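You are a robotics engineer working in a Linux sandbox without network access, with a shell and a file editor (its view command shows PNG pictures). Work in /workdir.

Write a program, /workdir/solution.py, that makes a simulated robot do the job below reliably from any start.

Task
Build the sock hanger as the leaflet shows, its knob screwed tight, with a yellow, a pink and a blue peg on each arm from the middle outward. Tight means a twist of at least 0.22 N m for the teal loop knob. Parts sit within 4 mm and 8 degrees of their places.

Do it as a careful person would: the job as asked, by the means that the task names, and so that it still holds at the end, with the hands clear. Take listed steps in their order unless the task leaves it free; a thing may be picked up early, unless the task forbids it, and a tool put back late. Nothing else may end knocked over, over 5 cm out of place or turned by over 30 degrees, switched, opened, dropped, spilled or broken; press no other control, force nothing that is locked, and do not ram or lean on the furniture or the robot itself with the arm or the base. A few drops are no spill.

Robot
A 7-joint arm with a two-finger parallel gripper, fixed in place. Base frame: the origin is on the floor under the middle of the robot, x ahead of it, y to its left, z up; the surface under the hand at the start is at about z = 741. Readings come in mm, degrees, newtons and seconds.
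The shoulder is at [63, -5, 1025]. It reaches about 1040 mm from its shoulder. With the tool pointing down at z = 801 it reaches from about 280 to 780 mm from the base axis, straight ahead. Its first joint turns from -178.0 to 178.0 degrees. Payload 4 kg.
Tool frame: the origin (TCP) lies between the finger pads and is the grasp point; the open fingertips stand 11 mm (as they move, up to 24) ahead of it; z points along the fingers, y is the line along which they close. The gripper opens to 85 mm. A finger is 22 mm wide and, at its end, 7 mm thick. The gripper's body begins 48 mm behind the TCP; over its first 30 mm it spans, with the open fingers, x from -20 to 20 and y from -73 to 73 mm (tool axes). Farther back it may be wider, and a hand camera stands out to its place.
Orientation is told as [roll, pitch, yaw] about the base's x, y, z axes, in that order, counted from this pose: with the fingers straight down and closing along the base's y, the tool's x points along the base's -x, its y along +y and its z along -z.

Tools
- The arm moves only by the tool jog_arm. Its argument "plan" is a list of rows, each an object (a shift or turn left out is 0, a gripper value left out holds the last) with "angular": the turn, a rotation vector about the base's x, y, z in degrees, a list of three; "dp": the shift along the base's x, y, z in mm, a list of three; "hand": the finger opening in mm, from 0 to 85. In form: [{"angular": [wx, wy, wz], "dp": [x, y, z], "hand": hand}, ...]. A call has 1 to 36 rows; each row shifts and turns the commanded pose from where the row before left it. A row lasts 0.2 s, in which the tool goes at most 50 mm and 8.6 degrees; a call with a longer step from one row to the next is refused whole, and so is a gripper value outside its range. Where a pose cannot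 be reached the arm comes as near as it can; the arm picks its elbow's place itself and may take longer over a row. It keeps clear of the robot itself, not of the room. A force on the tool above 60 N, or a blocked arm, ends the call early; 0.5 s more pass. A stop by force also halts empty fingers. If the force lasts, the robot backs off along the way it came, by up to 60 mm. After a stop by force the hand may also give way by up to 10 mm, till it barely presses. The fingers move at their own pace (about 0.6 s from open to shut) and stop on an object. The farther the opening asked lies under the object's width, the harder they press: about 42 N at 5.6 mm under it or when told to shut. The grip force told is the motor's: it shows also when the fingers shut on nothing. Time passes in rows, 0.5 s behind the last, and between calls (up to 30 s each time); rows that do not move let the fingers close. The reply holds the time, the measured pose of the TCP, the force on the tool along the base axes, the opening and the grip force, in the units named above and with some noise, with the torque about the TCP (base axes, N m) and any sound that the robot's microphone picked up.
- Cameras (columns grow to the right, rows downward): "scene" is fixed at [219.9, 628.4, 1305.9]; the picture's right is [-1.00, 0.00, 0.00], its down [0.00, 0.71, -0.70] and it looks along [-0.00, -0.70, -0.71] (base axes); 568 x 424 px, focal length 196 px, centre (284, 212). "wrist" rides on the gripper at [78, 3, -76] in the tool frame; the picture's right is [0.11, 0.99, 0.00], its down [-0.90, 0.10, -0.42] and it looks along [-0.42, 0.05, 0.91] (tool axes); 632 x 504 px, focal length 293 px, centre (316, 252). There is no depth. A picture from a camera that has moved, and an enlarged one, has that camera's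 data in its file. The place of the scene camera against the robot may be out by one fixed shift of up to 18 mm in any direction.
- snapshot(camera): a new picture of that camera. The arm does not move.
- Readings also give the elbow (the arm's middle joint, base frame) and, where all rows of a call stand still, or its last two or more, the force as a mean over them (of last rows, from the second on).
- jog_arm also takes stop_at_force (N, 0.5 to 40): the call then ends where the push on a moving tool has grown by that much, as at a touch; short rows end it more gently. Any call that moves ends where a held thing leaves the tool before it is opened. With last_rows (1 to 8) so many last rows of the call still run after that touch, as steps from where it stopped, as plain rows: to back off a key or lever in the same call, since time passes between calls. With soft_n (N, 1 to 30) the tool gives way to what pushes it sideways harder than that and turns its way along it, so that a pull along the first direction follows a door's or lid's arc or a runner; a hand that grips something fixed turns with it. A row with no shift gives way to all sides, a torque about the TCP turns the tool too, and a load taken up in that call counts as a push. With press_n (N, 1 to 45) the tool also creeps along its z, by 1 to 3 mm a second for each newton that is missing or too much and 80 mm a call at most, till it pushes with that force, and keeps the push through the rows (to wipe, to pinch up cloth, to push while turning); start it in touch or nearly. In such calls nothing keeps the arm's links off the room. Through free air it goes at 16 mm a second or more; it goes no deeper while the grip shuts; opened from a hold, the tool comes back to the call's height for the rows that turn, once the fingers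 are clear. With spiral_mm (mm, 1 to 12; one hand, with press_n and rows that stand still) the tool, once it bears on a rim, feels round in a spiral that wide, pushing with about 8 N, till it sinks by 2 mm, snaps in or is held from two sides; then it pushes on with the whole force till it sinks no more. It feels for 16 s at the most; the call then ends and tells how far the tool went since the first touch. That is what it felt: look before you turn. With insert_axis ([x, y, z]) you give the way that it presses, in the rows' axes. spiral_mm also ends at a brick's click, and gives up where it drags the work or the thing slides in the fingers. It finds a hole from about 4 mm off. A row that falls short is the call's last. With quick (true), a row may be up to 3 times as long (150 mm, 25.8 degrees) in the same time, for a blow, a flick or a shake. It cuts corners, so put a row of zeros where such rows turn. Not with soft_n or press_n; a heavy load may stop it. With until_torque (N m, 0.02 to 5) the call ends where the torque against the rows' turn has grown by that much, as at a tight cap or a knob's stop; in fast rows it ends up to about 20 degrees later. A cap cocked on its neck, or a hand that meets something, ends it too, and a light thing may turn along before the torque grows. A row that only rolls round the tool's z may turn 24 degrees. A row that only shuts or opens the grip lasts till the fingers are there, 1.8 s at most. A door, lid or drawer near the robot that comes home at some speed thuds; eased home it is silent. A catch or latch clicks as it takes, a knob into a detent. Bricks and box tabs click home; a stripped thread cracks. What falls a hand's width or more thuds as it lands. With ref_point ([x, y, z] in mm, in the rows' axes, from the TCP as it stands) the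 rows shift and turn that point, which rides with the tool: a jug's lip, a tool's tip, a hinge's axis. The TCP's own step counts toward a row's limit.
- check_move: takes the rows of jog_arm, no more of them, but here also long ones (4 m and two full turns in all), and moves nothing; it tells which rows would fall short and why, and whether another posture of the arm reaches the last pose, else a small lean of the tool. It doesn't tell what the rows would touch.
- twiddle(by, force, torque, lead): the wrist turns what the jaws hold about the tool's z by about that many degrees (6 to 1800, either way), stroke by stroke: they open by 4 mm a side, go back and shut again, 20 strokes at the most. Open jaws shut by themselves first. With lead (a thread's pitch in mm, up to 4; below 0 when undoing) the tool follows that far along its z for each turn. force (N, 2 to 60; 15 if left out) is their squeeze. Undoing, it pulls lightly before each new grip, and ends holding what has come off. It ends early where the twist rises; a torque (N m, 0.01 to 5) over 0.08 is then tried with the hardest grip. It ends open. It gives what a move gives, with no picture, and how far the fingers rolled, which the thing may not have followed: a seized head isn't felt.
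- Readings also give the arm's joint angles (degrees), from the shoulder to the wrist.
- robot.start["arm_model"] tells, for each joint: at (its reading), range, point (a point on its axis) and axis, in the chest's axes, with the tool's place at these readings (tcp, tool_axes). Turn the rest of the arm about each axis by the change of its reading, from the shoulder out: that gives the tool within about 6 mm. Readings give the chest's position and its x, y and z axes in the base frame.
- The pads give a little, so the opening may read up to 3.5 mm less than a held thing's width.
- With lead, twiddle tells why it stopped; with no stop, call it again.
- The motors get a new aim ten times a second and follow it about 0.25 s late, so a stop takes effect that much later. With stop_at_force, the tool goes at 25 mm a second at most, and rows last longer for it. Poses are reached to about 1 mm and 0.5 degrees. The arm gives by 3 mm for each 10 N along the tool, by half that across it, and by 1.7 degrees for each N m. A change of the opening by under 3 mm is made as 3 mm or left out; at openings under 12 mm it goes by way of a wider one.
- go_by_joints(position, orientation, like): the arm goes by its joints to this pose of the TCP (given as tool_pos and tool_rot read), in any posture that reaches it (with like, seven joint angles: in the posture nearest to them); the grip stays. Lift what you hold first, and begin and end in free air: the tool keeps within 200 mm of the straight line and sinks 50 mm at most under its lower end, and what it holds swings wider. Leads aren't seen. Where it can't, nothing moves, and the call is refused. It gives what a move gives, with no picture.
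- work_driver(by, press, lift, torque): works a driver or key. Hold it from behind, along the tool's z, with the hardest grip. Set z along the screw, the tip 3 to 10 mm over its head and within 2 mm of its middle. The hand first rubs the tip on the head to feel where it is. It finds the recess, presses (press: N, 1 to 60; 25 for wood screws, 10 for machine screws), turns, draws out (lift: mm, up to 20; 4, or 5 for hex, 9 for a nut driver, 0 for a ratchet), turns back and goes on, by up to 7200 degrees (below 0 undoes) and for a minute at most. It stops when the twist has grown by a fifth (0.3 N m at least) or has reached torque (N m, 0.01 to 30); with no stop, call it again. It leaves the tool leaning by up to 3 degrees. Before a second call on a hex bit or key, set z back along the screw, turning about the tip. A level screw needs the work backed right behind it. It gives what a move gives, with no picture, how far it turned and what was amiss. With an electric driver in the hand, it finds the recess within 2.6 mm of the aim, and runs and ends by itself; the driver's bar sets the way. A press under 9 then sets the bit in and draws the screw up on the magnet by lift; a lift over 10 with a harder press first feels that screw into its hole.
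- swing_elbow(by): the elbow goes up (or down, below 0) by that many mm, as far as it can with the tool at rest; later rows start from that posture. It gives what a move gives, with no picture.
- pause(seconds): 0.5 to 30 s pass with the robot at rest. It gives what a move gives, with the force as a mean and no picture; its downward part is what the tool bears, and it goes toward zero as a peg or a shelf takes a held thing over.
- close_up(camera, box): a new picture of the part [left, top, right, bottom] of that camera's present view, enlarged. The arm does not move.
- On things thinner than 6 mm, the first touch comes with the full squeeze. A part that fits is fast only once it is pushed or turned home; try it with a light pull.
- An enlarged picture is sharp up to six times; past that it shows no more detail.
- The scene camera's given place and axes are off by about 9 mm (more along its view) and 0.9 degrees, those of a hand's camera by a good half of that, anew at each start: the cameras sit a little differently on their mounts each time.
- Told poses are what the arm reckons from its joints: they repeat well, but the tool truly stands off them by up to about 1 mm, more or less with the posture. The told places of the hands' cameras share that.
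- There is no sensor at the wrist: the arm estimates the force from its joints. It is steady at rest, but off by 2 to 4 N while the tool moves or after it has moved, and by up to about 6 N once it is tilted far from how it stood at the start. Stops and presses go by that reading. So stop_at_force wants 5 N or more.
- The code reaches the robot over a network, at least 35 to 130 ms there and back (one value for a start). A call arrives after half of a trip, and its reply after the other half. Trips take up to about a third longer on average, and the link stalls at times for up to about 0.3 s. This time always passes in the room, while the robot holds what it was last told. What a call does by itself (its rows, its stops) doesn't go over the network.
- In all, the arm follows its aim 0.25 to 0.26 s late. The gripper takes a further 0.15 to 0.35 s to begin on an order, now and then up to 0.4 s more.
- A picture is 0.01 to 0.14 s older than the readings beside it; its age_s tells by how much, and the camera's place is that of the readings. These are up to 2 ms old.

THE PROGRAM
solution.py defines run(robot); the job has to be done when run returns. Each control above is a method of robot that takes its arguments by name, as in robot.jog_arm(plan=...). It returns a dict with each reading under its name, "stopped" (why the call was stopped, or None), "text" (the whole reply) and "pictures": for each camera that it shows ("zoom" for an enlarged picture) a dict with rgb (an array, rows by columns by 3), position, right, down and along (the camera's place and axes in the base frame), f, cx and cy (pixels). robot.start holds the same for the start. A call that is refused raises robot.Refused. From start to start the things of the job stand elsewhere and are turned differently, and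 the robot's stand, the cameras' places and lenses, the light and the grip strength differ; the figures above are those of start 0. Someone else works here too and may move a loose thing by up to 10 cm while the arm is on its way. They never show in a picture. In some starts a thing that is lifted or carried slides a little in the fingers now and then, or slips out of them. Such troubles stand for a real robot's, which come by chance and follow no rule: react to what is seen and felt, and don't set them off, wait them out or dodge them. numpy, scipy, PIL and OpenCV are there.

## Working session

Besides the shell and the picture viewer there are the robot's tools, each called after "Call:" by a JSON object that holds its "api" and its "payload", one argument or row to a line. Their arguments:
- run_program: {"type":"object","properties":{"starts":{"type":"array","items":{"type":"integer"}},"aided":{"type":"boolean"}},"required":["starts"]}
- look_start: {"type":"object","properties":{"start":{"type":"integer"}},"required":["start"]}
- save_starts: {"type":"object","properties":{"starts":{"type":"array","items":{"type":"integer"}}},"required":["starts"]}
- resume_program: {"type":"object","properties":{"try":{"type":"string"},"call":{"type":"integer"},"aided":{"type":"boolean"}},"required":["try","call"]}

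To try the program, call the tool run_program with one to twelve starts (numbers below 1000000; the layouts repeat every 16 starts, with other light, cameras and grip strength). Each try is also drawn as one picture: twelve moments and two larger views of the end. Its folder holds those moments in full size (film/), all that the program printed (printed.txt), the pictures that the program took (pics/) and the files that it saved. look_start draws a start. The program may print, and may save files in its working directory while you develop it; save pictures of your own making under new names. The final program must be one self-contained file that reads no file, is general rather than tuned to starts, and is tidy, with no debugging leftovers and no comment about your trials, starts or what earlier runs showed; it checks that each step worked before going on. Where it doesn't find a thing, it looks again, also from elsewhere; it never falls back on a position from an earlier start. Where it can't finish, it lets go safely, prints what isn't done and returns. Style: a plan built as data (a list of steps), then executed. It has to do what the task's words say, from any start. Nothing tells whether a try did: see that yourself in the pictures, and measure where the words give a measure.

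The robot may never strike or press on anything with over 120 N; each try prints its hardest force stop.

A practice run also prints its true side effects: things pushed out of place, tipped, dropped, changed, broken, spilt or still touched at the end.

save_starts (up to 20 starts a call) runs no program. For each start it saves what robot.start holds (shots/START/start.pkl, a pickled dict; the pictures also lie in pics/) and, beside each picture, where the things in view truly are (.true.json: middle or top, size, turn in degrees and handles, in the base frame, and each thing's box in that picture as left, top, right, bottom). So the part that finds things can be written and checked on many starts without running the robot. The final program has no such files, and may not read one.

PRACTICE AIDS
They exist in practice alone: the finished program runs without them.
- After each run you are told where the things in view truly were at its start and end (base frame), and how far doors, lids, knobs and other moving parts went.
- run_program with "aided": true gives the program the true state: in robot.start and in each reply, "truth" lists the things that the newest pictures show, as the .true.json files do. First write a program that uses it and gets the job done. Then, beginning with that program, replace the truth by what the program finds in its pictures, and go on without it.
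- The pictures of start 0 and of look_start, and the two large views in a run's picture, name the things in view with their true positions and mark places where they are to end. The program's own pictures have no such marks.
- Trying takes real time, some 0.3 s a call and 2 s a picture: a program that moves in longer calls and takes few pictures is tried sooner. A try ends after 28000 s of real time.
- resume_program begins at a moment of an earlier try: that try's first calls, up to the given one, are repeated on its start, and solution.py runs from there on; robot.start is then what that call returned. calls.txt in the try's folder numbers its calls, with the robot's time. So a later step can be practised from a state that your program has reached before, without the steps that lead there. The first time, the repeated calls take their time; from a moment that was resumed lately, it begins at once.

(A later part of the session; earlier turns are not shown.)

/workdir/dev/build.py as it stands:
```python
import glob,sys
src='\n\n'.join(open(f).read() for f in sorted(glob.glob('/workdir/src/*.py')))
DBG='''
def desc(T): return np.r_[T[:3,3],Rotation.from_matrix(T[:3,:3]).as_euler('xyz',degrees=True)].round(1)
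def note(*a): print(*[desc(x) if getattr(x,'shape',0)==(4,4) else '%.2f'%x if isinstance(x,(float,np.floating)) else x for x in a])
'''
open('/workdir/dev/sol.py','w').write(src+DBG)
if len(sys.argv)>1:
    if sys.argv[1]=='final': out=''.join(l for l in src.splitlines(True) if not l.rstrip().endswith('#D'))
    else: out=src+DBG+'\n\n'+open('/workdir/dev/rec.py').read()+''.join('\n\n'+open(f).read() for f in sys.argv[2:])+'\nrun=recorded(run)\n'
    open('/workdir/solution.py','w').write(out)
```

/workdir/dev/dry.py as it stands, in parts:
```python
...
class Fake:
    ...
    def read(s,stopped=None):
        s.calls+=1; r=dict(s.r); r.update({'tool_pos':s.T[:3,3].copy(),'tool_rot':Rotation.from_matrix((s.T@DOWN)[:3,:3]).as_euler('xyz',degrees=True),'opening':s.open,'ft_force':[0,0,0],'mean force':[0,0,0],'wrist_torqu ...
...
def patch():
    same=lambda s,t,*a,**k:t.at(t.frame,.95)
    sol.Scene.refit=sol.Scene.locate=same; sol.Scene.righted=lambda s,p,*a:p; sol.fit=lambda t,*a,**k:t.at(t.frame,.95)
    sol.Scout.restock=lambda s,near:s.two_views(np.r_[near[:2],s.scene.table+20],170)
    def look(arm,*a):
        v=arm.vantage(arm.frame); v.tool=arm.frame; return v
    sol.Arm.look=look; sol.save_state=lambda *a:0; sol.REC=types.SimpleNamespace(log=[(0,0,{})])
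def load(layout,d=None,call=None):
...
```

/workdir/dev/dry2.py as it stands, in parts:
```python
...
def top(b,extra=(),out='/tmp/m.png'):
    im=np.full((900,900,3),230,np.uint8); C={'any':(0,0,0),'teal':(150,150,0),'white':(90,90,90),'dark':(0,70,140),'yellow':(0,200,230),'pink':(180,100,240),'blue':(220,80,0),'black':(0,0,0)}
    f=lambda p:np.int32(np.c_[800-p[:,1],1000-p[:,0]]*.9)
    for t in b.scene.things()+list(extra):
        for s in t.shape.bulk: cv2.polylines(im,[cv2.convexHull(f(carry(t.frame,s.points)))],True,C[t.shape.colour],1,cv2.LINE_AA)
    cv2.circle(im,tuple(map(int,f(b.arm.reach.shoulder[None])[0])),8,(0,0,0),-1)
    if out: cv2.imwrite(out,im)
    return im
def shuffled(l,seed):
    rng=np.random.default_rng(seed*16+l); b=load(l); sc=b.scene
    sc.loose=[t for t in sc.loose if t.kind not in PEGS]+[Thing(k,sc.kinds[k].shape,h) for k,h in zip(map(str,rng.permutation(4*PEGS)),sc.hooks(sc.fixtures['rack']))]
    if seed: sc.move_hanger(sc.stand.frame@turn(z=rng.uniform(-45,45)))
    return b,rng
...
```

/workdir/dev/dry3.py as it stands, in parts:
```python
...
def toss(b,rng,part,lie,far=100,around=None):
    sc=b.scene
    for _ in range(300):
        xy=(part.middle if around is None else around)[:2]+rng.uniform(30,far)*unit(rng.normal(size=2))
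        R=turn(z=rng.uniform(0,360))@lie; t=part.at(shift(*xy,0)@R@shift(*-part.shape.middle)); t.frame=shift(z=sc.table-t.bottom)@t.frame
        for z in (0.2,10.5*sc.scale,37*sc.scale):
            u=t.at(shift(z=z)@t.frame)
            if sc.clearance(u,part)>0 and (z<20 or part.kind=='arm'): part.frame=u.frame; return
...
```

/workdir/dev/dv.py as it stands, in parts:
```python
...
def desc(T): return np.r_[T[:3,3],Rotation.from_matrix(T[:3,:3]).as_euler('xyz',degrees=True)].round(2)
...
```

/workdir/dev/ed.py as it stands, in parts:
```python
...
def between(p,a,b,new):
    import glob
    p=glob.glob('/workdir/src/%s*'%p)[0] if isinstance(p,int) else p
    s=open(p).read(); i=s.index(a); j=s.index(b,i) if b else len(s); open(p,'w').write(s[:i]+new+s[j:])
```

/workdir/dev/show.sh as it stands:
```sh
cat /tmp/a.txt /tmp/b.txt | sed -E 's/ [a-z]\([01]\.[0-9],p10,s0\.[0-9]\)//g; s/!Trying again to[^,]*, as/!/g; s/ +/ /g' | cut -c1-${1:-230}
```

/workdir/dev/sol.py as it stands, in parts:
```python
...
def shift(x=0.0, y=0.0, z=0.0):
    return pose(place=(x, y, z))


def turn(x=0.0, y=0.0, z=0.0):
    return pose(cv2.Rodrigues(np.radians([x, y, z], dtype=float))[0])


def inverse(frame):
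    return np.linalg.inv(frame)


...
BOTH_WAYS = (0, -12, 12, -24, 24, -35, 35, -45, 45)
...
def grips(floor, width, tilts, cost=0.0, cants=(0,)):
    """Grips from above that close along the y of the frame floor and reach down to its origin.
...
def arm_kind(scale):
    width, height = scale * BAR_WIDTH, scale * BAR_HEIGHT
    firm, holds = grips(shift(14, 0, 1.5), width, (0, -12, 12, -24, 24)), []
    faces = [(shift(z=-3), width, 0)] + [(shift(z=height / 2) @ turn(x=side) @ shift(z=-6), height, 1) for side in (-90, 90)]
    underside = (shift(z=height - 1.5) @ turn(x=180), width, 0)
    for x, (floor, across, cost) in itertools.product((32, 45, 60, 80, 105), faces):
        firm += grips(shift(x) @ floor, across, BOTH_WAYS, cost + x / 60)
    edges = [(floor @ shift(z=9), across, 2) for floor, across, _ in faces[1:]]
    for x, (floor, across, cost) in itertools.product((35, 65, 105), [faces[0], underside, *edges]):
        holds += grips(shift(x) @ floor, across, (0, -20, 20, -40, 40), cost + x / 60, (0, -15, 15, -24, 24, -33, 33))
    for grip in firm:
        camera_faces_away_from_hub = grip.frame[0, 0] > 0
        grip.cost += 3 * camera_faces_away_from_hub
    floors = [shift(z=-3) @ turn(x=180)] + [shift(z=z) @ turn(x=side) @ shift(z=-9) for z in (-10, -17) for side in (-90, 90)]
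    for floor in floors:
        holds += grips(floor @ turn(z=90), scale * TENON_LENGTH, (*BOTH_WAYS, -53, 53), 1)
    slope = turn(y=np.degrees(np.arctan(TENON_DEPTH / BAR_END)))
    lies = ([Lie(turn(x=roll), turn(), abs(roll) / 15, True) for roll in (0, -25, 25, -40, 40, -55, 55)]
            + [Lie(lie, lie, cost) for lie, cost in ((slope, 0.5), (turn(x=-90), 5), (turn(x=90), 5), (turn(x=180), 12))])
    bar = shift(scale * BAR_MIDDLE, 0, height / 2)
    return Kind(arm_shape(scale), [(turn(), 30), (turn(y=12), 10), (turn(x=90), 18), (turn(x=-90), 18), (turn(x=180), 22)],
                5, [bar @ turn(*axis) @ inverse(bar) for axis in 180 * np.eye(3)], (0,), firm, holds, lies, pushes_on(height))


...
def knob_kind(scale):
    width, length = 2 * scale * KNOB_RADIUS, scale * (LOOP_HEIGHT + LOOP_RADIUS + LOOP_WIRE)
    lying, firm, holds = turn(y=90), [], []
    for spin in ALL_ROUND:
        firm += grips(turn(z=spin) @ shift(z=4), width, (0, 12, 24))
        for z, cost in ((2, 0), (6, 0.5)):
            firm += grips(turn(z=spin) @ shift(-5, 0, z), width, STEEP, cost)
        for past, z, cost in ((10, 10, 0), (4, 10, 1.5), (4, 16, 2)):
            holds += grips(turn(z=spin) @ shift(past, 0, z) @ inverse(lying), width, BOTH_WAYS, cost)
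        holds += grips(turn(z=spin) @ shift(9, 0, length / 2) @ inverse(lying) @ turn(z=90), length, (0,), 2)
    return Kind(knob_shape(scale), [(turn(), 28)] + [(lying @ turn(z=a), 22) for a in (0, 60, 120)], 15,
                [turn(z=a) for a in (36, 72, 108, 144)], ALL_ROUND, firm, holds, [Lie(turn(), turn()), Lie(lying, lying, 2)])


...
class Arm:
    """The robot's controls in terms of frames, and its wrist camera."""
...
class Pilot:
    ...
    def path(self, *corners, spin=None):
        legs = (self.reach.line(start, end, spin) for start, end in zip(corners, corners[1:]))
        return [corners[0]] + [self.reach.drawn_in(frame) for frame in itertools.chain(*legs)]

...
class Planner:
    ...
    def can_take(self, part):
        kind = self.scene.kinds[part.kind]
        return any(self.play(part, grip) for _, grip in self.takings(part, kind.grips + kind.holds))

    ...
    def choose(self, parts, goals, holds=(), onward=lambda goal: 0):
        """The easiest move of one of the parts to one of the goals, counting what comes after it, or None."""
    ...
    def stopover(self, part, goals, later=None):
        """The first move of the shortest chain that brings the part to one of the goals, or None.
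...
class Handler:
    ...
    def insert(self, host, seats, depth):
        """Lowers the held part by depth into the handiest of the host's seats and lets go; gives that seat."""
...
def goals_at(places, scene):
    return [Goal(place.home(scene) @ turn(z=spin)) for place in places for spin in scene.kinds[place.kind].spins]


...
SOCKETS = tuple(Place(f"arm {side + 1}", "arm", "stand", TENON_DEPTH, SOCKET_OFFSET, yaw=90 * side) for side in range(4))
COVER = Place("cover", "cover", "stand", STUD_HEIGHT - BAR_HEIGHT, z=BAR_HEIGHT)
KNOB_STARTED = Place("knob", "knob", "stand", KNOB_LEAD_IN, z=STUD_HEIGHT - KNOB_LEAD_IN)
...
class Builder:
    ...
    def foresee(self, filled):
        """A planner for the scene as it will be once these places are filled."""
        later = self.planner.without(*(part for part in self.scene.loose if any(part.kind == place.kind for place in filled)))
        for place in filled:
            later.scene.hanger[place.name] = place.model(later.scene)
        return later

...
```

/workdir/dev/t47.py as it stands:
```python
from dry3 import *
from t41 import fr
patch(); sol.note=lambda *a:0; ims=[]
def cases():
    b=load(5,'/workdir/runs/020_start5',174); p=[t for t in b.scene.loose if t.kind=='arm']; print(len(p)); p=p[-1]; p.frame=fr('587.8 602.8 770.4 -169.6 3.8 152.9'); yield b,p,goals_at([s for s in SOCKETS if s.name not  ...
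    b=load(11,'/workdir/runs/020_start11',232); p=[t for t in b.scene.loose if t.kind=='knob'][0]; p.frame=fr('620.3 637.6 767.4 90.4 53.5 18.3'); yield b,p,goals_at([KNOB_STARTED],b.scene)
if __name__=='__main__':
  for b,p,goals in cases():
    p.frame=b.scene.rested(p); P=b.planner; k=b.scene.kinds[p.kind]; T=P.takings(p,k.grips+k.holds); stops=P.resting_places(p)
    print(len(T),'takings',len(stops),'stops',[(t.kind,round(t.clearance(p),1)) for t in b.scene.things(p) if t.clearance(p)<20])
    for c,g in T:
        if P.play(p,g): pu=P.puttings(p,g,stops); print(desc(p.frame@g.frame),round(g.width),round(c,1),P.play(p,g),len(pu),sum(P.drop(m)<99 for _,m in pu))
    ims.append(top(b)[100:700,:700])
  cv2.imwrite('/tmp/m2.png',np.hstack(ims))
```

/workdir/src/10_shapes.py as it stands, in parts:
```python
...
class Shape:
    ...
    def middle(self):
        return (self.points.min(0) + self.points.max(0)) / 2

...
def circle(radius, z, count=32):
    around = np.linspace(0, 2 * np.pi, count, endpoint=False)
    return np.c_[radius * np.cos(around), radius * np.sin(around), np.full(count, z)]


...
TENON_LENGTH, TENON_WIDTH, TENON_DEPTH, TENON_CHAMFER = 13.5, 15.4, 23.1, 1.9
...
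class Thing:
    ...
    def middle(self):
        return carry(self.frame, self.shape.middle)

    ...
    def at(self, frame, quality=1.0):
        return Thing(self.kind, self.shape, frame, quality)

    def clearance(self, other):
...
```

```bash
cd /workdir && cat src/40_arm.py src/50_pilot.py
```

```text
# ---------------------------------------------------------------- the arm

EMPTY = 4.0
GIVE = 0.3
EASINGS = np.array([shift(20 * out) @ turn(8 * side, 8 * lean)
                    for out, side, lean in sorted(itertools.product(range(-4, 5), repeat=3), key=np.linalg.norm)])


def tool_frame(reading):
    return pose(Rotation.from_euler("xyz", reading["tool_rot"], degrees=True).as_matrix(), reading["tool_pos"]) @ DOWN


def lean_and_spin(frame):
    """Splits a tool orientation into a spin about the vertical and a lean away from it."""
    lean = swing(-UP, frame[:3, 2])
    return turn_between(np.eye(4), lean), bearing((inverse(lean) @ frame @ DOWN)[:3, 0])


class Reach:
    """An elbow-up model of the arm, for judging poses before the robot is asked."""

    def __init__(self, start):
        model = start["arm_model"]
        base, shoulder, _, elbow, _, wrist, _ = np.array(model["point"])
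        self.shoulder = np.array([base[0], base[1], shoulder[2]]) + start["chest position"]
        self.upper = np.linalg.norm(elbow - shoulder)
        self.fore = np.linalg.norm(wrist - elbow)
        self.hand = np.linalg.norm(model["tcp"] - wrist)
        self.missed = []

    def wrist(self, frames):
        return frames[..., :3, 3] - self.hand * frames[..., :3, 2] - self.shoulder

    def outward(self, point):
        return unit((point - self.shoulder) * (1, 1, 0))

    def joints(self, frames):
        """The seven joint angles for a frame or for each of a stack of frames."""
        wrist = self.wrist(frames)
        x, y, z = np.split(wrist, 3, axis=-1)
        bend = np.arccos(np.clip((x * x + y * y + z * z - self.upper ** 2 - self.fore ** 2) / (2 * self.upper * self.fore), -1, 1))
        pitch = np.arctan2(np.hypot(x, y), z) + np.arctan2(self.upper * np.sin(bend), self.fore + self.upper * np.cos(bend))
        out = unit(wrist * (1, 1, 0))
        forearm = np.stack([out * np.cos(pitch) - UP * np.sin(pitch), np.cross(UP, out), out * np.sin(pitch) + UP * np.cos(pitch)], -2)
        rest = (forearm @ frames[..., :3, :3])[..., None, :, :]
        return np.degrees(np.concatenate([
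            np.arctan2(y, x), pitch - bend, 0 * bend, bend, -np.arctan2(rest[..., 1, 2], rest[..., 0, 2]),
            np.arccos(np.clip(rest[..., 2, 2], -1, 1)), np.arctan2(rest[..., 2, 1], rest[..., 2, 0])], -1))

    def strain(self, frames):
        """Zero for a comfortable pose, infinite beyond the joints' ends; it grows toward them and toward missed goals."""
        bend, twist, flex, roll = np.moveaxis(self.joints(frames), -1, 0)[3:]
        shares = np.array([(36 - bend) / 20, (bend - 122) / 18, (abs(twist) - 70) / 50,
                           (35 - flex) / 20, (flex - 102) / 11, (abs(roll) - 140) / 32])
        apart = (np.linalg.norm((self.wrist(frames) - self.wrist(goal))[..., :2], axis=-1) for goal in self.missed)
        return np.where(shares > 1, np.inf, np.maximum(shares, 0) ** 2).sum(0) + sum(3 * np.exp(-far / 80) for far in apart)

    def forearm(self, frame):
        heading, pitch, _, bend = self.joints(frame)[:4]
        return Thing("forearm", FOREARM, shift(*self.shoulder + self.wrist(frame)) @ turn(z=heading) @ turn(y=pitch + bend))

    def eased(self, frame):
        """The frame, shifted and leant as little as brings it within the joints' range."""
        base = shift(*frame[:3, 3]) @ turn(z=bearing(self.wrist(frame)))
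        frames = base @ EASINGS @ inverse(base) @ frame
        return frames[np.argmax(self.strain(frames) < np.inf)]

    def drawn_in(self, frame):
        """The frame, moved level toward the shoulder as far as the arm's length demands."""
        wrist = self.wrist(frame)
        excess = np.hypot(*wrist[:2]) - np.sqrt((0.99 * (self.upper + self.fore)) ** 2 - wrist[2] ** 2)
        return shift(*(-max(excess, 0) * unit(wrist * (1, 1, 0)))) @ frame

    def winding(self, frame, joints):
        """The tool's spin, counted with the full turn that these joint angles stand for."""
        rough = bearing(self.wrist(frame)) + 0.7 * joints[4] + joints[6] - 180
        return rough + wrap(lean_and_spin(frame)[1] - rough)

    def line(self, start, goal, spin=None, step=40.0):
        """Frames, one a row, from start to goal; spin is the turn about the vertical on the way."""
        (lean, first), (last_lean, last) = lean_and_spin(start), lean_and_spin(goal)
        spin = wrap(last - first) if spin is None else spin
        rows = int(max(gap(start, goal)[0] / step, (abs(spin) + np.linalg.norm(last_lean - lean)) / 8)) + 1
        return [shift(*(start[:3, 3] + share * (goal - start)[:3, 3])) @ turn(*(lean + share * (last_lean - lean)))
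                @ turn(z=first + share * spin) @ DOWN for share in np.arange(1, rows + 1) / rows]


class Arm:
    """The robot's controls in terms of frames, and its wrist camera."""

    def __init__(self, robot):
        self.robot = robot
        self.reading = robot.start
        self.held = None
        self.reach = Reach(robot.start)
        self.lens = View(robot.snapshot(camera="wrist")["pictures"]["wrist"])
        self.mount = inverse(self.frame) @ self.lens.told
        self.fix = np.eye(4)
        self.balance = np.ones(3)

    @property
    def frame(self):
        return tool_frame(self.reading)

    @property
    def opening(self):
        return self.reading["opening"]

    @property
    def force(self):
        return np.array(self.reading.get("mean force", self.reading["ft_force"]))

    @property
    def twist(self):
        return self.reading["wrist_torque"][2]

    @property
    def wound_up(self):
        """Whether the elbow has drifted far to one side."""
        return abs(self.reading["joint angles"][2]) > 40

    def load(self, frame):
        """What the fingers hold, as a list, with the tool at that frame."""
        return [self.held.at(frame @ self.held.frame)] if self.held else []

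    def do(self, control, **arguments):
        try:
            self.reading = getattr(self.robot, control)(**arguments)
        except self.robot.Refused as refusal:
            raise Trouble(f"{control} was refused: {refusal}") from None
        if self.held and self.opening < EMPTY:
            lost, self.held = self.held, None
            raise Trouble(f"the {lost.kind} slipped out of the fingers")
        return self.reading

    def rows(self, frames):
        rows, here = [], self.frame
        for frame in frames:
            distance, degrees = gap(here, frame)
            parts = int(max(distance / 49, degrees / 8.5)) + 1
            rows += parts * [{"dp": ((frame - here)[:3, 3] / parts).tolist(),
                              "angular": (turn_between(here, frame) / parts).tolist()}]
            here = frame
        return rows

    def follow(self, frames, **options):
        """Goes through the frames and settles; gives the reason if the robot stopped short."""
        rows = self.rows(frames) + [{}, {}]
        for first in range(0, len(rows), 36):
            if self.do("jog_arm", plan=rows[first:first + 36], **options)["stopped"]:
                break
        return self.reading["stopped"]

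    def slide(self, goal, step=40.0, **options):
        return self.follow(self.reach.line(self.frame, goal, step=step), **options)

    def creep(self, goal, force=7.0):
        """Moves slowly to the goal; tells whether it got there without meeting anything."""
        way, free = unit((goal - self.frame)[:3, 3]), self.force
        for _ in range(2):
            if not self.slide(goal, 5, stop_at_force=force):
                return True
            note("  creep stop", gap(self.frame, goal), free, self.force, self.reading["ft_force"])  #D
            if (free - self.force) @ way > 0.7 * force:
                break
        return False

    def stir(self, radius):
        """Feels round in a level spiral, keeping the push that the hand has, and ends in its middle."""
        turns = np.linspace(0, 3, 31)[1:]
        self.follow([shift(*carry(turn(z=360 * done), (radius * min(1, done / 2), 0, 0))) @ self.frame for done in turns]
                    + [self.frame])

    def press(self, floor, free):
        """Pushes down, at most to the floor, then takes the push off; tells whether it met a firm stop."""
        push = 0.0
        for _ in range(40):
            height = self.frame[2, 3]
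            self.follow([shift(z=-1.2) @ self.frame])
            push, sunk = (self.force - free)[2], height - self.frame[2, 3]
            if push > 16 or (push > 8 and sunk < 0.6) or self.frame[2, 3] < floor:
                break
        note("  pressed", _, self.frame[2, 3] - floor, push)  #D
        self.follow([shift(z=GIVE * push) @ self.frame])
        return push > 4

    def wring(self, opening):
        """Grips, turns clockwise till that gets hard, and opens; gives the twist that the fingers bore.

        The torque reading drifts as the arm moves, so the twist is its change on letting go.
        """
        self.grip(0)
        twists = [self.twist]
        while len(twists) < 9 and twists[-1] - twists[0] < 0.38:
            self.follow([self.frame @ turn(z=3)])
            twists.append(self.twist)
        self.grip(opening)
        note("  wring", np.array(twists), self.twist)  #D
        return twists[-1] - self.twist

    def spin_to(self, goal):
        """The turn about the vertical that leads to the goal within the wrist's range."""
        return self.reach.winding(goal, self.reach.joints(goal)) - self.reach.winding(self.frame, self.reading["joint angles"])

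    def by_joints(self, goal):
        """Goes to the goal, if the robot finds a way, and ends with the elbow up."""
        orientation = Rotation.from_matrix((goal @ DOWN)[:3, :3]).as_euler("xyz", degrees=True)
        with contextlib.suppress(self.robot.Refused):
            self.reading = self.robot.go_by_joints(position=goal[:3, 3].tolist(), orientation=orientation.tolist(),
                                                   like=self.reach.joints(goal).tolist())
        note("  by joints", self.reading["joint angles"], self.reach.joints(goal), REC.log[-1][2].get("refused"))  #D

    def grip(self, opening):
        self.do("jog_arm", plan=[{"hand": float(np.clip(opening, 0, 85))}, {}, {}])

    def vantage(self, frame):
        """The camera of the whole picture with the tool at that frame."""
        view = copy.copy(self.lens)
        view.frame = frame @ self.mount @ self.fix
        view.blockers = [Thing("fingers", finger_shape(round(self.opening)), frame)] + self.load(frame)
        return view

    def look(self, points=None, margin=8.0):
        """A picture, enlarged to the given points with a margin in mm round them."""
        whole = self.vantage(self.frame)
        middle, size = whole.size / 2, whole.size
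        if points is not None:
            pixels = np.clip(whole.project(points), 0, whole.size)
            border = margin * whole.focus / max(carry(inverse(whole.frame), points)[:, 2].min(), 80)
            size = whole.size * np.clip(((np.ptp(pixels, axis=0) + 2 * border) / whole.size).max(), 1 / 6, 1)
            middle = np.clip((pixels.min(0) + pixels.max(0)) / 2, size / 2, whole.size - size / 2)
        corners = np.r_[middle - size / 2, middle + size / 2].round().astype(int).tolist()
        view = View(self.robot.close_up(camera="wrist", box=corners)["pictures"]["zoom"], self.fix, self.balance)
        view.tool = view.told @ inverse(self.mount)
        view.blockers = self.vantage(view.tool).blockers
        return view
# ---------------------------------------------------------------- getting about

CRUISE, HEADROOM = 255.0, 80.0


class Pilot:
    """Takes the hand, and what it holds, through the scene without touching anything."""

    def __init__(self, arm, scene):
        self.arm, self.scene, self.reach = arm, scene, arm.reach

    def moving(self, frame):
        return [hand_at(frame, self.arm.opening)] + self.arm.load(frame)

    def room(self, frame):
        return min(self.scene.clearance(thing) for thing in (*self.moving(frame), self.reach.forearm(frame)))

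    def path(self, *corners, spin=None):
        legs = (self.reach.line(start, end, spin) for start, end in zip(corners, corners[1:]))
        return [corners[0]] + [self.reach.drawn_in(frame) for frame in itertools.chain(*legs)]

    def risk(self, frames):
        """Zero for a way that is easy on the joints and keeps well clear, infinite for one that may touch."""
        ends = [(frame[:3, 3], self.room(frame)) for frame in (frames[0], frames[-1])]
        squeeze = 0
        for frame in itertools.chain(*(self.reach.line(a, b, step=14) for a, b in zip(frames, frames[1:]))):
            room = self.room(frame)
            needed, wished = (min(most, *(there - 2 + slope * np.linalg.norm(frame[:3, 3] - end) for end, there in ends))
                              for most, slope in ((4, 0.01), (22, 0.2)))
            if room < needed:
                return np.inf
            squeeze = max(squeeze, wished - room)
        return squeeze / 8 + 2 * any(self.reach.strain(frame) == np.inf for frame in frames[3:])

    def safest(self, paths):
        path = cheapest([(rank / 14, frames) for rank, frames in enumerate(paths)], self.risk)
        if not path:
            raise Trouble("there is no clear way for the hand")
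        return path

    def climb(self, start):
        """The way from a frame up to where all that moves is higher than the hanger."""
        rise = self.scene.table + CRUISE - min(thing.bottom for thing in self.moving(start))
        if rise < 5:
            return [start]
        heading = bearing(-start[:3, 2])
        steps = [np.zeros(3), -50 * start[:3, 2]]
        steps += [carry(turn(z=heading + side), (length, 0, 5)) for length in (45, 90, 145)
                  for side in sorted(range(-135, 181, 45), key=abs)]
        return self.safest(self.path(start, shift(*step) @ start, self.reach.eased(shift(*step[:2], max(rise, step[2])) @ start))
                           for step in steps)

    def near(self, goal):
        distance, degrees = gap(self.arm.frame, goal)
        return distance < 15 and degrees < 4

    def go(self, frames, strict=True):
        if len(frames) > 1:
            stopped = self.arm.follow(frames[1:])
            if stopped or (strict and not self.near(frames[-1])):
                self.reach.missed.append(frames[-1])
                raise Trouble(f"the arm does not get where it is sent ({stopped or 'it falls short'})")

    def rise(self):
        self.go(self.climb(self.arm.frame))

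    def hover(self, goal):
        """Goes to a safe height over the goal; by the joints, high up, if the straight way winds the arm up."""
        self.rise()
        start, end = self.arm.frame, self.climb(goal)[-1]
        spin, paths = self.arm.spin_to(end), []
        for extra in (0, 40, 80, 130, 180):
            up, over = (self.reach.drawn_in(shift(z=extra) @ frame) for frame in (start, end))
            paths.append(self.path(start, up)[:-1] + self.path(up, over, spin=spin) + self.path(over, end)[1:])
        self.go(self.safest(paths), strict=False)
        if self.arm.wound_up or not self.near(end):
            self.go(self.path(self.arm.frame, shift(z=HEADROOM) @ self.arm.frame), strict=False)
            self.arm.by_joints(self.reach.drawn_in(shift(z=HEADROOM) @ end))
            self.go(self.path(self.arm.frame, end))

    def travel(self, goal):
        descent = self.climb(goal)[::-1]
        distance, degrees = gap(self.arm.frame, descent[0])
        if distance > 5 or degrees > 2:
            self.hover(goal)
        self.go(descent)

    def viewpoints(self, middle, distance, spins):
        """Tool frames whose camera has the point in the clear part of its picture."""
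        sights = [unit(np.array([-0.17, aside, 1])) for aside in ((0, -0.5, 0.5) if self.arm.held else (0,))]
        for lean, side, spin, sight in itertools.product(range(-30, 61, 15), range(-40, 41, 20), spins, sights):
            frame = turn(z=bearing(self.reach.outward(middle))) @ turn(side, -lean) @ turn(z=spin) @ DOWN
            yield shift(*middle - carry(frame, distance * sight + self.arm.mount[:3, 3])) @ frame, carry(frame, sight)

    def look_at(self, points, distance, earlier=(), spins=range(60, 301, 30), but=()):
        """Takes a picture of the points, from another side than the earlier views."""
        middle, options = points.mean(0), []
        for frame, sight in self.viewpoints(middle, distance, spins):
            cost = 2 * self.reach.strain(frame) + (angle(sight, -UP) / 35) ** 2
            if cost < np.inf:
                cost += gap(self.arm.frame, frame)[0] / 500 + abs(self.arm.spin_to(frame)) / 250
                cost += sum(4 * np.exp(-(angle(sight, middle - view.eye) / 24) ** 2) for view in earlier)
                options.append((cost, frame))

        def hidden(frame):
            if self.room(frame) < 20:
                return np.inf
            return 6 * np.mean(~self.arm.vantage(frame).shows(points, self.scene.things(*but)))

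        frame = cheapest(options, hidden)
        if frame is None:
            raise Trouble("the camera cannot get a view")
        self.travel(frame)
        return self.arm.look(points)


def cheapest(options, *surcharges):
    """The option, of (cost, option) pairs, that costs about least with its slow-to-reckon surcharges."""
    to_beat, choice = np.inf, None
    for cost, option in sorted(options, key=lambda pair: pair[0]):
        for surcharge in surcharges:
            if cost < to_beat:
                cost += surcharge(option)
        if cost < to_beat:
            to_beat, choice = cost - 0.12, option
    return choice
```

```bash
cd /workdir && sed -n 1,60p src/10_shapes.py; grep -n "def " src/10_shapes.py; sed -n '/^def arm_shape/,/^def peg_shape/p' src/10_shapes.py; sed -n '/^def fingertip/,$p' src/10_shapes.py
```

```text
# ---------------------------------------------------------------- shapes

ROOMY = 25.0


class Solid:
    """The convex hull of some points."""

    def __init__(self, points):
        self.hull = hull = ConvexHull(points)
        self.points = hull.points[hull.vertices]
        self.planes = hull.equations[np.unique(hull.equations.round(3), axis=0, return_index=True)[1]]
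        self.middle = (self.points.min(0) + self.points.max(0)) / 2
        self.radius = np.linalg.norm(self.points - self.middle, axis=1).max()

    def creases(self):
        """The two ends of every edge."""
        hull = self.hull
        for face, corner in np.argwhere(hull.neighbors > np.arange(len(hull.neighbors))[:, None]):
            if hull.equations[face, :3] @ hull.equations[hull.neighbors[face, corner], :3] < 0.999:
                yield hull.points[np.delete(hull.simplices[face], corner)]

    def distance(self, points):
        """A lower bound of each point's distance; negative inside."""
        return (points @ self.planes[:, :3].T + self.planes[:, 3]).max(1)

    def crossed(self, eye, points, margin, beyond=1.0):
        """Which sight lines from the eye to the points pass through the solid grown by margin."""
        rays = points - eye
        aside = np.linalg.norm(np.cross(unit(rays), self.middle - eye), axis=1)
        near = aside < self.radius + 2 * abs(margin)
        if near.any():
            room = margin - self.planes[:, :3] @ eye - self.planes[:, 3]
            speed = rays[near] @ self.planes[:, :3].T + 1e-12
            enter = np.where(speed < 0, room / speed, 0).max(1)
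            leave = np.where(speed > 0, room / speed, beyond).min(1)
            near[near] = np.maximum(enter, 0) < np.minimum(leave, beyond)
        return near


@dataclass
class Rim:
    """A sharp border, given anticlockwise about z, of a face that looks along +z or -z."""
    corners: np.ndarray
    facing: int = 1
    hole: bool = True


@dataclass
class Shape:
    """Solids whose outline is fitted, rims of its faces, and solids that only take up room.

    If distinct, each solid's outline also counts where another of them lies behind it.
    """
    colour: str
    solids: list
    rims: list = field(default_factory=list)
    extras: list = field(default_factory=list)
    distinct: bool = False

9:    def __init__(self, points):
16:    def creases(self):
23:    def distance(self, points):
27:    def crossed(self, eye, points, margin, beyond=1.0):
62:    def bulk(self):
66:    def points(self):
70:    def middle(self):
74:    def wire(self):
81:    def core(self):
87:    def bounds(self):
91:    def case(self):
94:    def distance(self, points):
101:def thinned(points, spacing):
105:def circle(radius, z, count=32):
110:def rectangle(length, width, z, x=0.0, rounding=0.0):
119:def box(xs, ys, zs):
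144:def hull_of(scale, *rings):
148:def stand_shape(scale):
158:def foot_shape(scale):
162:def arm_shape(scale):
172:def cover_shape(scale):
178:def knob_shape(scale):
186:def peg_shape(scale, colour):
199:def mat_shape(scale, bars, width, height):
201:    def block(length, breadth, x, low, high):
210:def tray_shape(scale):
214:def post_shape(scale):
216:    def post(radius, height):
222:def rack_shape(scale):
226:def leaflet_shape():
241:    def middle(self):
245:    def points(self):
249:    def bottom(self):
253:    def radius(self):
256:    def at(self, frame, quality=1.0):
259:    def clearance(self, other):
272:    def hides(self, eye, points, margin, beyond=1.0):
281:def best(things):
285:def fingertip(opening):
291:def finger_shape(opening):
304:def hand_shape(opening):
312:def hand_at(frame, opening):
def arm_shape(scale):
    bar = [rectangle(BAR_END - BAR_START, BAR_WIDTH, z, BAR_MIDDLE, BAR_ROUNDING) for z in (0, BAR_HEIGHT)]
    tenon = [rectangle(TENON_LENGTH - 2 * cut, TENON_WIDTH - 2 * cut, z)
             for cut, z in ((0, 1), (0, TENON_CHAMFER - TENON_DEPTH), (TENON_CHAMFER, -TENON_DEPTH))]
    slots = [Rim(scale * rectangle(SLOT_LENGTH, SLOT_WIDTH, z, SLOT_FIRST + SLOT_PITCH * slot), facing)
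             for slot in range(3) for z, facing in ((BAR_HEIGHT, 1), (0, -1))]
    return Shape("teal", [hull_of(scale, *bar), hull_of(scale, *tenon)],
                 slots + [Rim(scale * bar[1], hole=False)])


def cover_shape(scale):
    disc = [circle(COVER_RADIUS, z, 48) for z in (0, COVER_HEIGHT)]
    return Shape("white", [hull_of(scale, *disc)],
                 [Rim(scale * circle(COVER_HOLE, COVER_HEIGHT, 16)), Rim(scale * disc[1], hole=False)])


def knob_shape(scale):
    body = hull_of(scale, circle(KNOB_RADIUS, 0), circle(KNOB_RADIUS, KNOB_HEIGHT - KNOB_CHAMFER),
                   circle(KNOB_RADIUS - KNOB_CHAMFER, KNOB_HEIGHT))
    wire = circle(LOOP_WIRE, 0, 10) + (LOOP_RADIUS, 0, 0)
    cuts = [carry(shift(z=LOOP_HEIGHT) @ turn(y=a), wire) for a in range(0, 361, 20)]
    return Shape("teal", [body] + [hull_of(scale, *pair) for pair in zip(cuts, cuts[1:])])


def peg_shape(scale, colour):
def fingertip(opening):
    """How far the fingertips stand ahead of the TCP; they swing on a parallel linkage."""
    return np.sqrt(57.2 ** 2 - (min(opening, 85) / 2 - 5.5) ** 2) - 33.2


@functools.cache
def finger_shape(opening):
    half, tip = opening / 2, fingertip(opening)
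    solids = []
    for side in (-1, 1):
        link = [(x, side * y, z) for x in (-19, 19)
                for y, z in ((half + 2, tip - 46), (half + 28, tip - 46), (half / 4 + 64, -72), (5, -70))]
        solids += [box((-11, 11), (side * half, side * (half + 7)), (tip - 38, tip)),
                   box((-8, 8), (side * (half + 6), side * (half + 14)), (tip - 50, tip - 7)),
                   Solid(np.array(link))]
    return Shape("black", solids)


@functools.cache
def hand_shape(opening):
    """The fingers and, with room to spare, the gripper's body, the wrist and the cameras."""
    body = [box((-23, 23), (-48, 48), (-80, -46)), hull_of(1, circle(52, -72, 12), circle(58, -365, 12)),
            box((-68, -30), (-24, 24), (-120, -64)), box((56, 110), (-26, 26), (-118, -60)),
            box((40, 88), (-54, 54), (-176, -119))]
    return Shape("black", finger_shape(opening).solids, extras=body)


def hand_at(frame, opening):
    return Thing("hand", hand_shape(round(min(opening, 85))), frame)


FOREARM = Shape("any", [hull_of(1, circle(50, 0, 8), circle(70, -320, 8))])
```

```bash
cd /workdir && python3 - <<'E'
s=open('dev/dry.py').read()
s=s.replace("    sol.Arm.look=look;","    sol.Arm.press=lambda *a:True\n    sol.Arm.look=look;")
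open('dev/dry.py','w').write(s)
E
python3 dev/build.py && time (python3 dev/dry2.py 0 1 0 1 2 3 4 5 6 7 >/tmp/a.txt & python3 dev/dry2.py 0 1 8 9 10 11 12 13 14 15 >/tmp/b.txt; wait; sh dev/show.sh)
```

```text
0/0 ok 8s short 0
1/0 ok 8s short 0 k(0.6,p5,s0.0)
2/0 ok 10s short 0 a(1.3,p2.5,s0.1) a(3.7,p10,s0.1) DOWN[498 599 777 0 0 16]
3/0 ok 8s short 0 a(0.8,p2.5,s0.0) a(0.8,p3.5,s0.0) a(3.0,p10,s0.0) b(8.3,p10,s0.0)
4/0 ok 19s short 0 DOWN[637 168 750 0 0 -5] a(0.0,p7,s0.0) a(1.4,p2.5,s0.0) DOWN[518 508 786 0 0 -5]
5/0 ok 11s short 0 DOWN[ 565 506 776 -174 90 0]
6/0 ok 12s short 0 DOWN[554 257 742 82 0 43] a(2.0,p10,s0.0) k(1.0,p7,s0.0) b(2.6,p10,s0.0)
7/0 ok 8s short 0 a(0.0,p3.5,s0.0)
8/0 ok 9s short 0 a(0.1,p2.5,s0.0) a(0.1,p2.5,s0.0) a(2.8,p10,s0.0) DOWN[459 553 787 0 0 -28]
9/0 ok 9s short 0 a(0.0,p2.5,s0.0) a(2.9,p10,s0.0) DOWN[478 538 768 0 0 -16]
10/0 ok 13s short 0 DOWN[ 510 335 757 -146 90 0] a(0.1,p7,s0.0) a(2.8,p10,s0.1) DOWN[477 470 776 0 0 -4]
11/0 ok 13s short 0 a(3.4,p10,s0.0) DOWN[470 600 778 0 0 31] DOWN[538 578 767 131 -90 0]
12/0 ok 13s short 0 DOWN[ 547 123 762 90 60 -177] a(0.1,p7,s0.0)
13/0 ok 10s short 0 a(0.3,p2.5,s0.0) DOWN[461 544 785 0 0 7] DOWN[461 544 785 0 0 7] p(0.3,p10,s1.0)
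14/0 ok 10s short 0 a(3.0,p2.5,s0.0) DOWN[550 559 776 0 0 176] a(3.1,p10,s0.0)
15/0 ok 9s short 0 a(3.5,p10,s0.0) DOWN[488 544 776 0 0 17]
real	1m29.908s
user	2m55.308s
sys	0m0.281s
```

```bash
cd /workdir && grep '^13' /tmp/b.txt; sed -n 122,143p src/10_shapes.py; sed -n '/^def mat_shape/,/^def leaflet_shape/p' src/10_shapes.py; python3 dev/t47.py; cat dev/ed.py
```

```text
13/0 ok 10s short 0 a(0.1,p10,s0.0) a(0.1,p10,s0.0) a(0.3,p2.5,s0.0) DOWN[461 544 785   0   0   7] a(0.0,p10,s0.0) a(0.3,p10,s0.2) DOWN[461 544 785   0   0   7] a(0.0,p10,s0.0) c(0.6,p10,s0.0) k(0.6,p10,s0.0) y(0.0,p10,s0.0) y(0.0,p10,s0.0) y(0.1,p10,s0.0) y(0.1,p10,s0.0) p(0.0,p10,s0.0) p(0.0,p10,s0.0) p(0.3,p10,s1.0) p(1.3,p10,s0.0) b(0.1,p10,s0.0) b(0.0,p10,s0.0) b(1.3,p10,s0.0) b(1.3,p10,s0.0)

HUB_RADIUS, HUB_DEPTH, HUB_HEIGHT = 38.27, 27.2, 159.8
FOOT_RADIUS, FOOT_HEIGHT, POLE_RADIUS = 72.3, 11.1, 13.0
STUD_RADIUS, STUD_HEIGHT = 3.0, 34.3
SOCKET_OFFSET, SOCKET_LENGTH, SOCKET_WIDTH = 23.1, 14.37, 16.31
BAR_START, BAR_END, BAR_WIDTH, BAR_HEIGHT, BAR_ROUNDING = -9.1, 144.9, 25.1, 11.4, 4.8
BAR_MIDDLE = (BAR_START + BAR_END) / 2
TENON_LENGTH, TENON_WIDTH, TENON_DEPTH, TENON_CHAMFER = 13.5, 15.4, 23.1, 1.9
SLOT_FIRST, SLOT_PITCH, SLOT_LENGTH, SLOT_WIDTH = 49.25, 38.65, 10.9, 15.7
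COVER_RADIUS, COVER_HEIGHT, COVER_HOLE = 27.5, 8.5, 5.55
KNOB_RADIUS, KNOB_HEIGHT, KNOB_CHAMFER, KNOB_LEAD_IN = 16.3, 20.75, 2.0, 8.0
LOOP_RADIUS, LOOP_WIRE, LOOP_HEIGHT = 11.35, 2.6, 29.6
HEAD_THICKNESS, HEAD_WIDTH, HEAD_HEIGHT, HEAD_ROUNDING = 11.55, 24.1, 13.5, 2.0
SHANK_THICKNESS, SHANK_WIDTH, SHANK_LENGTH, NECK_LENGTH = 9.4, 14.3, 50.0, 11.3
WAIST_WIDTH, WAIST_DEPTH, JAW_WIDTH, JAW_DEPTH, TIP_WIDTH = 10.65, 28.2, 11.7, 41.4, 6.4
MAT_LENGTH, MAT_WIDTH, MAT_BORDER, MAT_HEIGHT = 246.0, 198.0, 4.0, 10.0
WALL_NEAR, WALL_FAR, WALL_WIDTH, WALL_HEIGHT = -84.6, 26.0, 7.5, 26.5
POST_X, POST_Y, POST_RADIUS, POST_HEIGHT, PIN_RADIUS, PIN_HEIGHT = 98.0, 48.0, 14.0, 7.5, 4.5, 24.0
RAIL_PITCH, RAIL_WIDTH, RAIL_HEIGHT, PEG_PITCH = 81.8, 27.0, 57.6, 48.4
LEAFLET_WIDTH, LEAFLET_HEIGHT, LEAFLET_LEAN = 430.0, 305.0, 30.0


def mat_shape(scale, bars, width, height):
    """A dark mat on its board, with wooden bars across it."""
    def block(length, breadth, x, low, high):
        return hull_of(scale, rectangle(length, breadth, low, x), rectangle(length, breadth, high, x))

    return Shape("dark", [block(MAT_LENGTH, MAT_WIDTH, 0, -0.1, 0)],
                 [Rim(scale * rectangle(width, MAT_WIDTH, height, x)) for x in bars],
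                 [block(width - 0.4, MAT_WIDTH - 0.4, x, 0, height - 0.2) for x in bars]
                 + [block(MAT_LENGTH + 2 * MAT_BORDER, MAT_WIDTH + 2 * MAT_BORDER, 0, -MAT_HEIGHT, -0.3)])


def tray_shape(scale):
    return mat_shape(scale, (WALL_NEAR, WALL_FAR), WALL_WIDTH, WALL_HEIGHT)


def post_shape(scale):
    """The cover's holder, in the tray's frame."""
    def post(radius, height):
        return hull_of(scale, *(circle(radius, z, 8) + (POST_X, POST_Y, 0) for z in (0, height)))

    return Shape("any", [post(POST_RADIUS, POST_HEIGHT), post(PIN_RADIUS, PIN_HEIGHT)])


def rack_shape(scale):
    return mat_shape(scale, (-RAIL_PITCH, 0, RAIL_PITCH), RAIL_WIDTH, RAIL_HEIGHT)


def leaflet_shape():
1
68 takings 318 stops [('tray', np.float64(1.3))]
[ 482.98  647.83  779.73 -161.48  -42.39  -38.91] 25 5.8 2.5 18 2
82 takings 241 stops [('tray', np.float64(0.2))]
def sub(p,a,b,n=1):
    import glob
    p=glob.glob('/workdir/src/%s*'%p)[0] if isinstance(p,int) else p
    s=open(p).read(); assert a in s,(p,a); open(p,'w').write(s.replace(a,b) if n==0 else s.replace(a,b,n))
def between(p,a,b,new):
    import glob
    p=glob.glob('/workdir/src/%s*'%p)[0] if isinstance(p,int) else p
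    s=open(p).read(); i=s.index(a); j=s.index(b,i) if b else len(s); open(p,'w').write(s[:i]+new+s[j:])
```

View /tmp/m2.png

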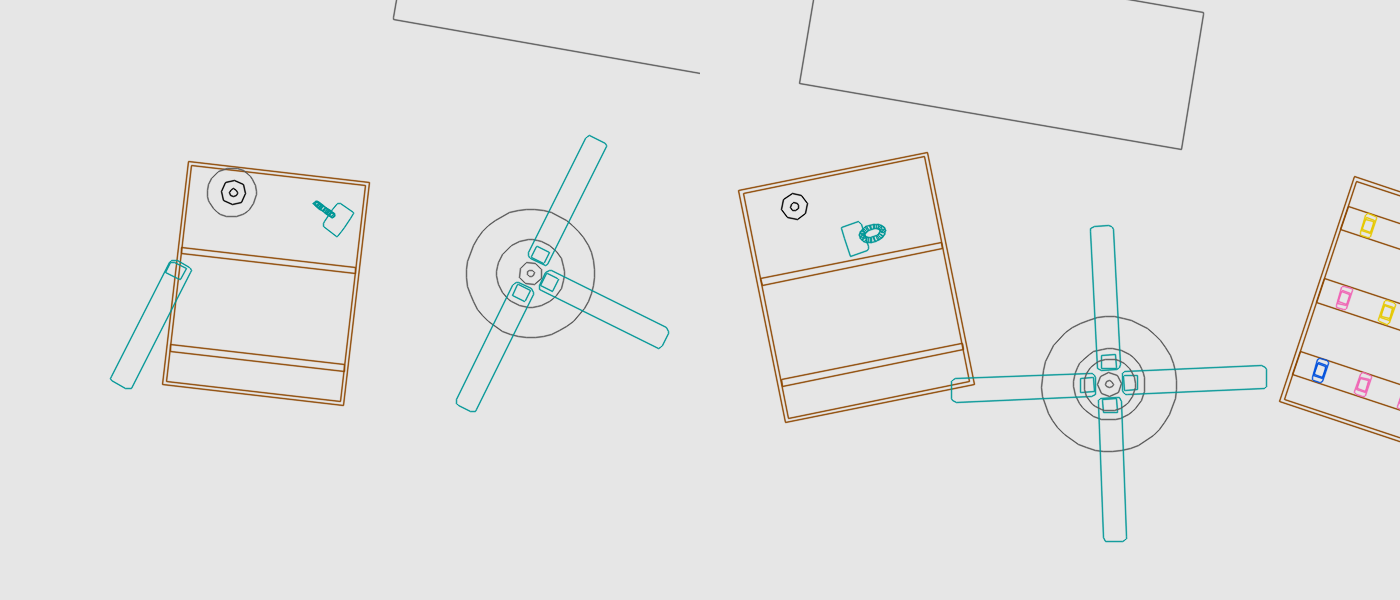

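```bash
cd /workdir && python3 - <<'E'
import sys; sys.path.insert(0,'dev'); from ed import *
sub(15,"""    underside = (shift(z=height - 1.5) @ turn(x=180), width, 0)
""","""    undersides = [(shift(z=height - spare) @ turn(x=180), width, cost) for spare, cost in ((1.5, 0), (4.5, 2))]
""")
sub(15,"[faces[0], underside, *edges]","[faces[0], *undersides, *edges]")
between(15,"    floors = [shift(z=-3) @ turn(x=180)]","    slope =","""    from_below = [shift(z=z) @ turn(x=180) for z in (-3, -10)]
    from_aside = [shift(z=z) @ turn(x=side) @ shift(z=-9) for z in (-10, -17) for side in (-90, 90)]
    for floor in from_below + from_aside:
        holds += grips(floor @ turn(z=90), scale * TENON_LENGTH, (*BOTH_WAYS, -53, 53), 1)
    for floor in from_below:
        holds += grips(floor, scale * TENON_WIDTH, (*BOTH_WAYS, -53, 53), 3)
""")
sub(15,"""        holds += grips(turn(z=spin) @ shift(9, 0, length / 2) @ inverse(lying) @ turn(z=90), length, (0,), 2)
""","""        for past, aside in ((9, 0), (4, -6), (4, 6)):
            holds += grips(turn(z=spin) @ shift(past, aside, length / 2) @ inverse(lying) @ turn(z=90), length, (0,), 2 + abs(aside) / 6)
""")
E
python3 dev/build.py && python3 dev/t47.py
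```

```text
1
108 takings 318 stops [('tray', np.float64(1.3))]
[ 482.98  647.83  779.73 -161.48  -42.39  -38.91] 25 5.8 2.5 18 2
[ 490.49  645.    781.71 -166.4    -3.8   -27.1 ] 25 6.2 2.5 33 13
[490.49 645.   781.71 166.4    3.8  152.9 ] 25 6.2 2.5 32 13
[ 486.28  646.54  783.69 -165.21  -23.2   -32.12] 25 6.4 5 23 9
[486.28 646.54 783.69 165.21  23.2  147.88] 25 6.4 5 25 9
[ 483.05  648.4   782.68 -161.48  -42.39  -38.91] 25 7.8 5 18 2
[585.25 603.16 809.02 175.82 -24.54  64.64] 13 1.6 10 28 12
[ 585.25  603.16  809.02 -175.82   24.54 -115.36] 13 2.1 10 46 17
[584.43 601.42 808.13 175.39 -34.51  65.52] 13 2.4 2.5 27 11
[ 584.43  601.42  808.13 -175.39   34.51 -114.48] 13 2.5 2.5 50 17
88 takings 241 stops [('tray', np.float64(0.2))]
[ 622.04  614.35  784.86 -179.7   -36.5    17.8 ] 45 3.0 10 51 25
```

```bash
cd /workdir && cat > dev/t49.py <<'E'
# can a part tossed against walls be taken?  t49.py kind n
from dry3 import *
patch(); sol.note=lambda *a:0
mode=sys.argv[1]; kind={'a':'arm','u':'arm','k':'knob','K':'knob','c':'cover'}[mode]; bad=[]; n=0
for l in map(int,sys.argv[3:] or range(16)):
  for seed in range(int(sys.argv[2])):
    b,rng=shuffled(l,seed); sc=b.scene
    if kind!='arm':
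        later=b.foresee((*SOCKETS,COVER) if kind=='knob' else SOCKETS); sc.loose,sc.hanger=later.scene.loose,later.scene.hanger
    ps=[t for t in sc.loose if t.kind==kind]; part=ps[rng.integers(len(ps))]; f0=part.frame
    for _ in range(400):
        lie={'a':[turn(y=9),turn(x=90),turn(x=-90)],'u':[turn(x=180)],'k':[turn(y=90)@turn(z=rng.uniform(0,180))],'K':[turn()],'c':[turn()]}[mode]
        part.frame=f0; toss(b,rng,part,lie[rng.integers(len(lie))])
        if sc.clearance(part.at(shift(z=4)@part.frame),part)<2.5: break
    goals=goals_at({'arm':SOCKETS,'knob':[KNOB_STARTED],'cover':[COVER]}[kind],sc); n+=1
    if not (b.planner.choose([part],goals) or b.planner.stopover(part,goals)):
        print(l,seed,desc(part.frame).round(),b.planner.can_take(part),flush=True); im=top(b,out=None)[100:700,:600]
        cv2.circle(im,(int((800-part.middle[1])*.9),int((1000-part.middle[0])*.9-100)),5,(0,0,255),-1); bad.append(cv2.resize(im,(400,400),interpolation=cv2.INTER_AREA))
print(mode,len(bad),'of',n)
if bad:
    bad+=[bad[0]*0]*(-len(bad)%4); cv2.imwrite('/tmp/m_%s.png'%mode,np.vstack([np.hstack(bad[i:i+4]) for i in range(0,len(bad),4)]))
E
time (timeout 560 python3 dev/t49.py k 3 > /tmp/a.txt & (timeout 270 python3 dev/t49.py K 2; timeout 270 python3 dev/t49.py c 2) > /tmp/b.txt; wait; cat /tmp/a.txt /tmp/b.txt)
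```

```text
1 1 [ 633.  444.  774.   90.   -8. -158.] False
2 0 [693. 521. 758.  90. -61.  27.] False
4 1 [ 679.  466.  776.   90.  -82. -146.] False
4 2 [760. 493. 766.  90. -53.  47.] False
9 0 [606. 365. 748.  90. -22.   5.] False
12 0 [682. 301. 772.  90. -77.  71.] False
12 1 [737. 229. 762.  90. -43.  73.] False
14 0 [555. 614. 766.  90.  63. 173.] False
14 1 [498. 573. 766.  90. -14. 143.] False
k 9 of 48
2 0 [ 716.  509.  742.    0.    0. -112.] False
4 0 [675. 554. 760.   0.   0.  89.] False
4 1 [755. 580. 760.   0.   0. -43.] False
9 0 [597. 356. 732.   0.   0.  79.] False
10 0 [621. 430. 751.   0.   0.  91.] False
10 1 [658. 397. 741.   0.   0. -55.] False
11 1 [592. 538. 751.   0.   0. -38.] False
12 0 [602. 288. 746.   0.   0. -29.] False
12 1 [728. 296. 746.   0.   0. 123.] False
14 0 [557. 635. 751.   0.   0.  83.] False
14 1 [583. 497. 741.   0.   0. 112.] False
15 1 [635. 459. 739.   0.   0. -37.] False
K 12 of 32
2 1 [660. 708. 752.   0.   0.   2.] False
4 1 [792. 624. 750.   0.   0.  39.] False
8 1 [727. 684. 749.   0.   0. 120.] False
11 0 [724. 681. 740.   0.   0.  50.] False
13 0 [705. 646. 749.   0.   0. 141.] False
13 1 [705. 638. 749.   0.   0. 150.] False
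14 0 [584. 694. 751.   0.   0.  69.] False
15 0 [756. 683. 739.   0.   0. 122.] False
15 1 [657. 651. 750.   0.   0. -95.] False
c 9 of 32
real	2m8.988s
user	2m58.516s
sys	0m0.697s
```

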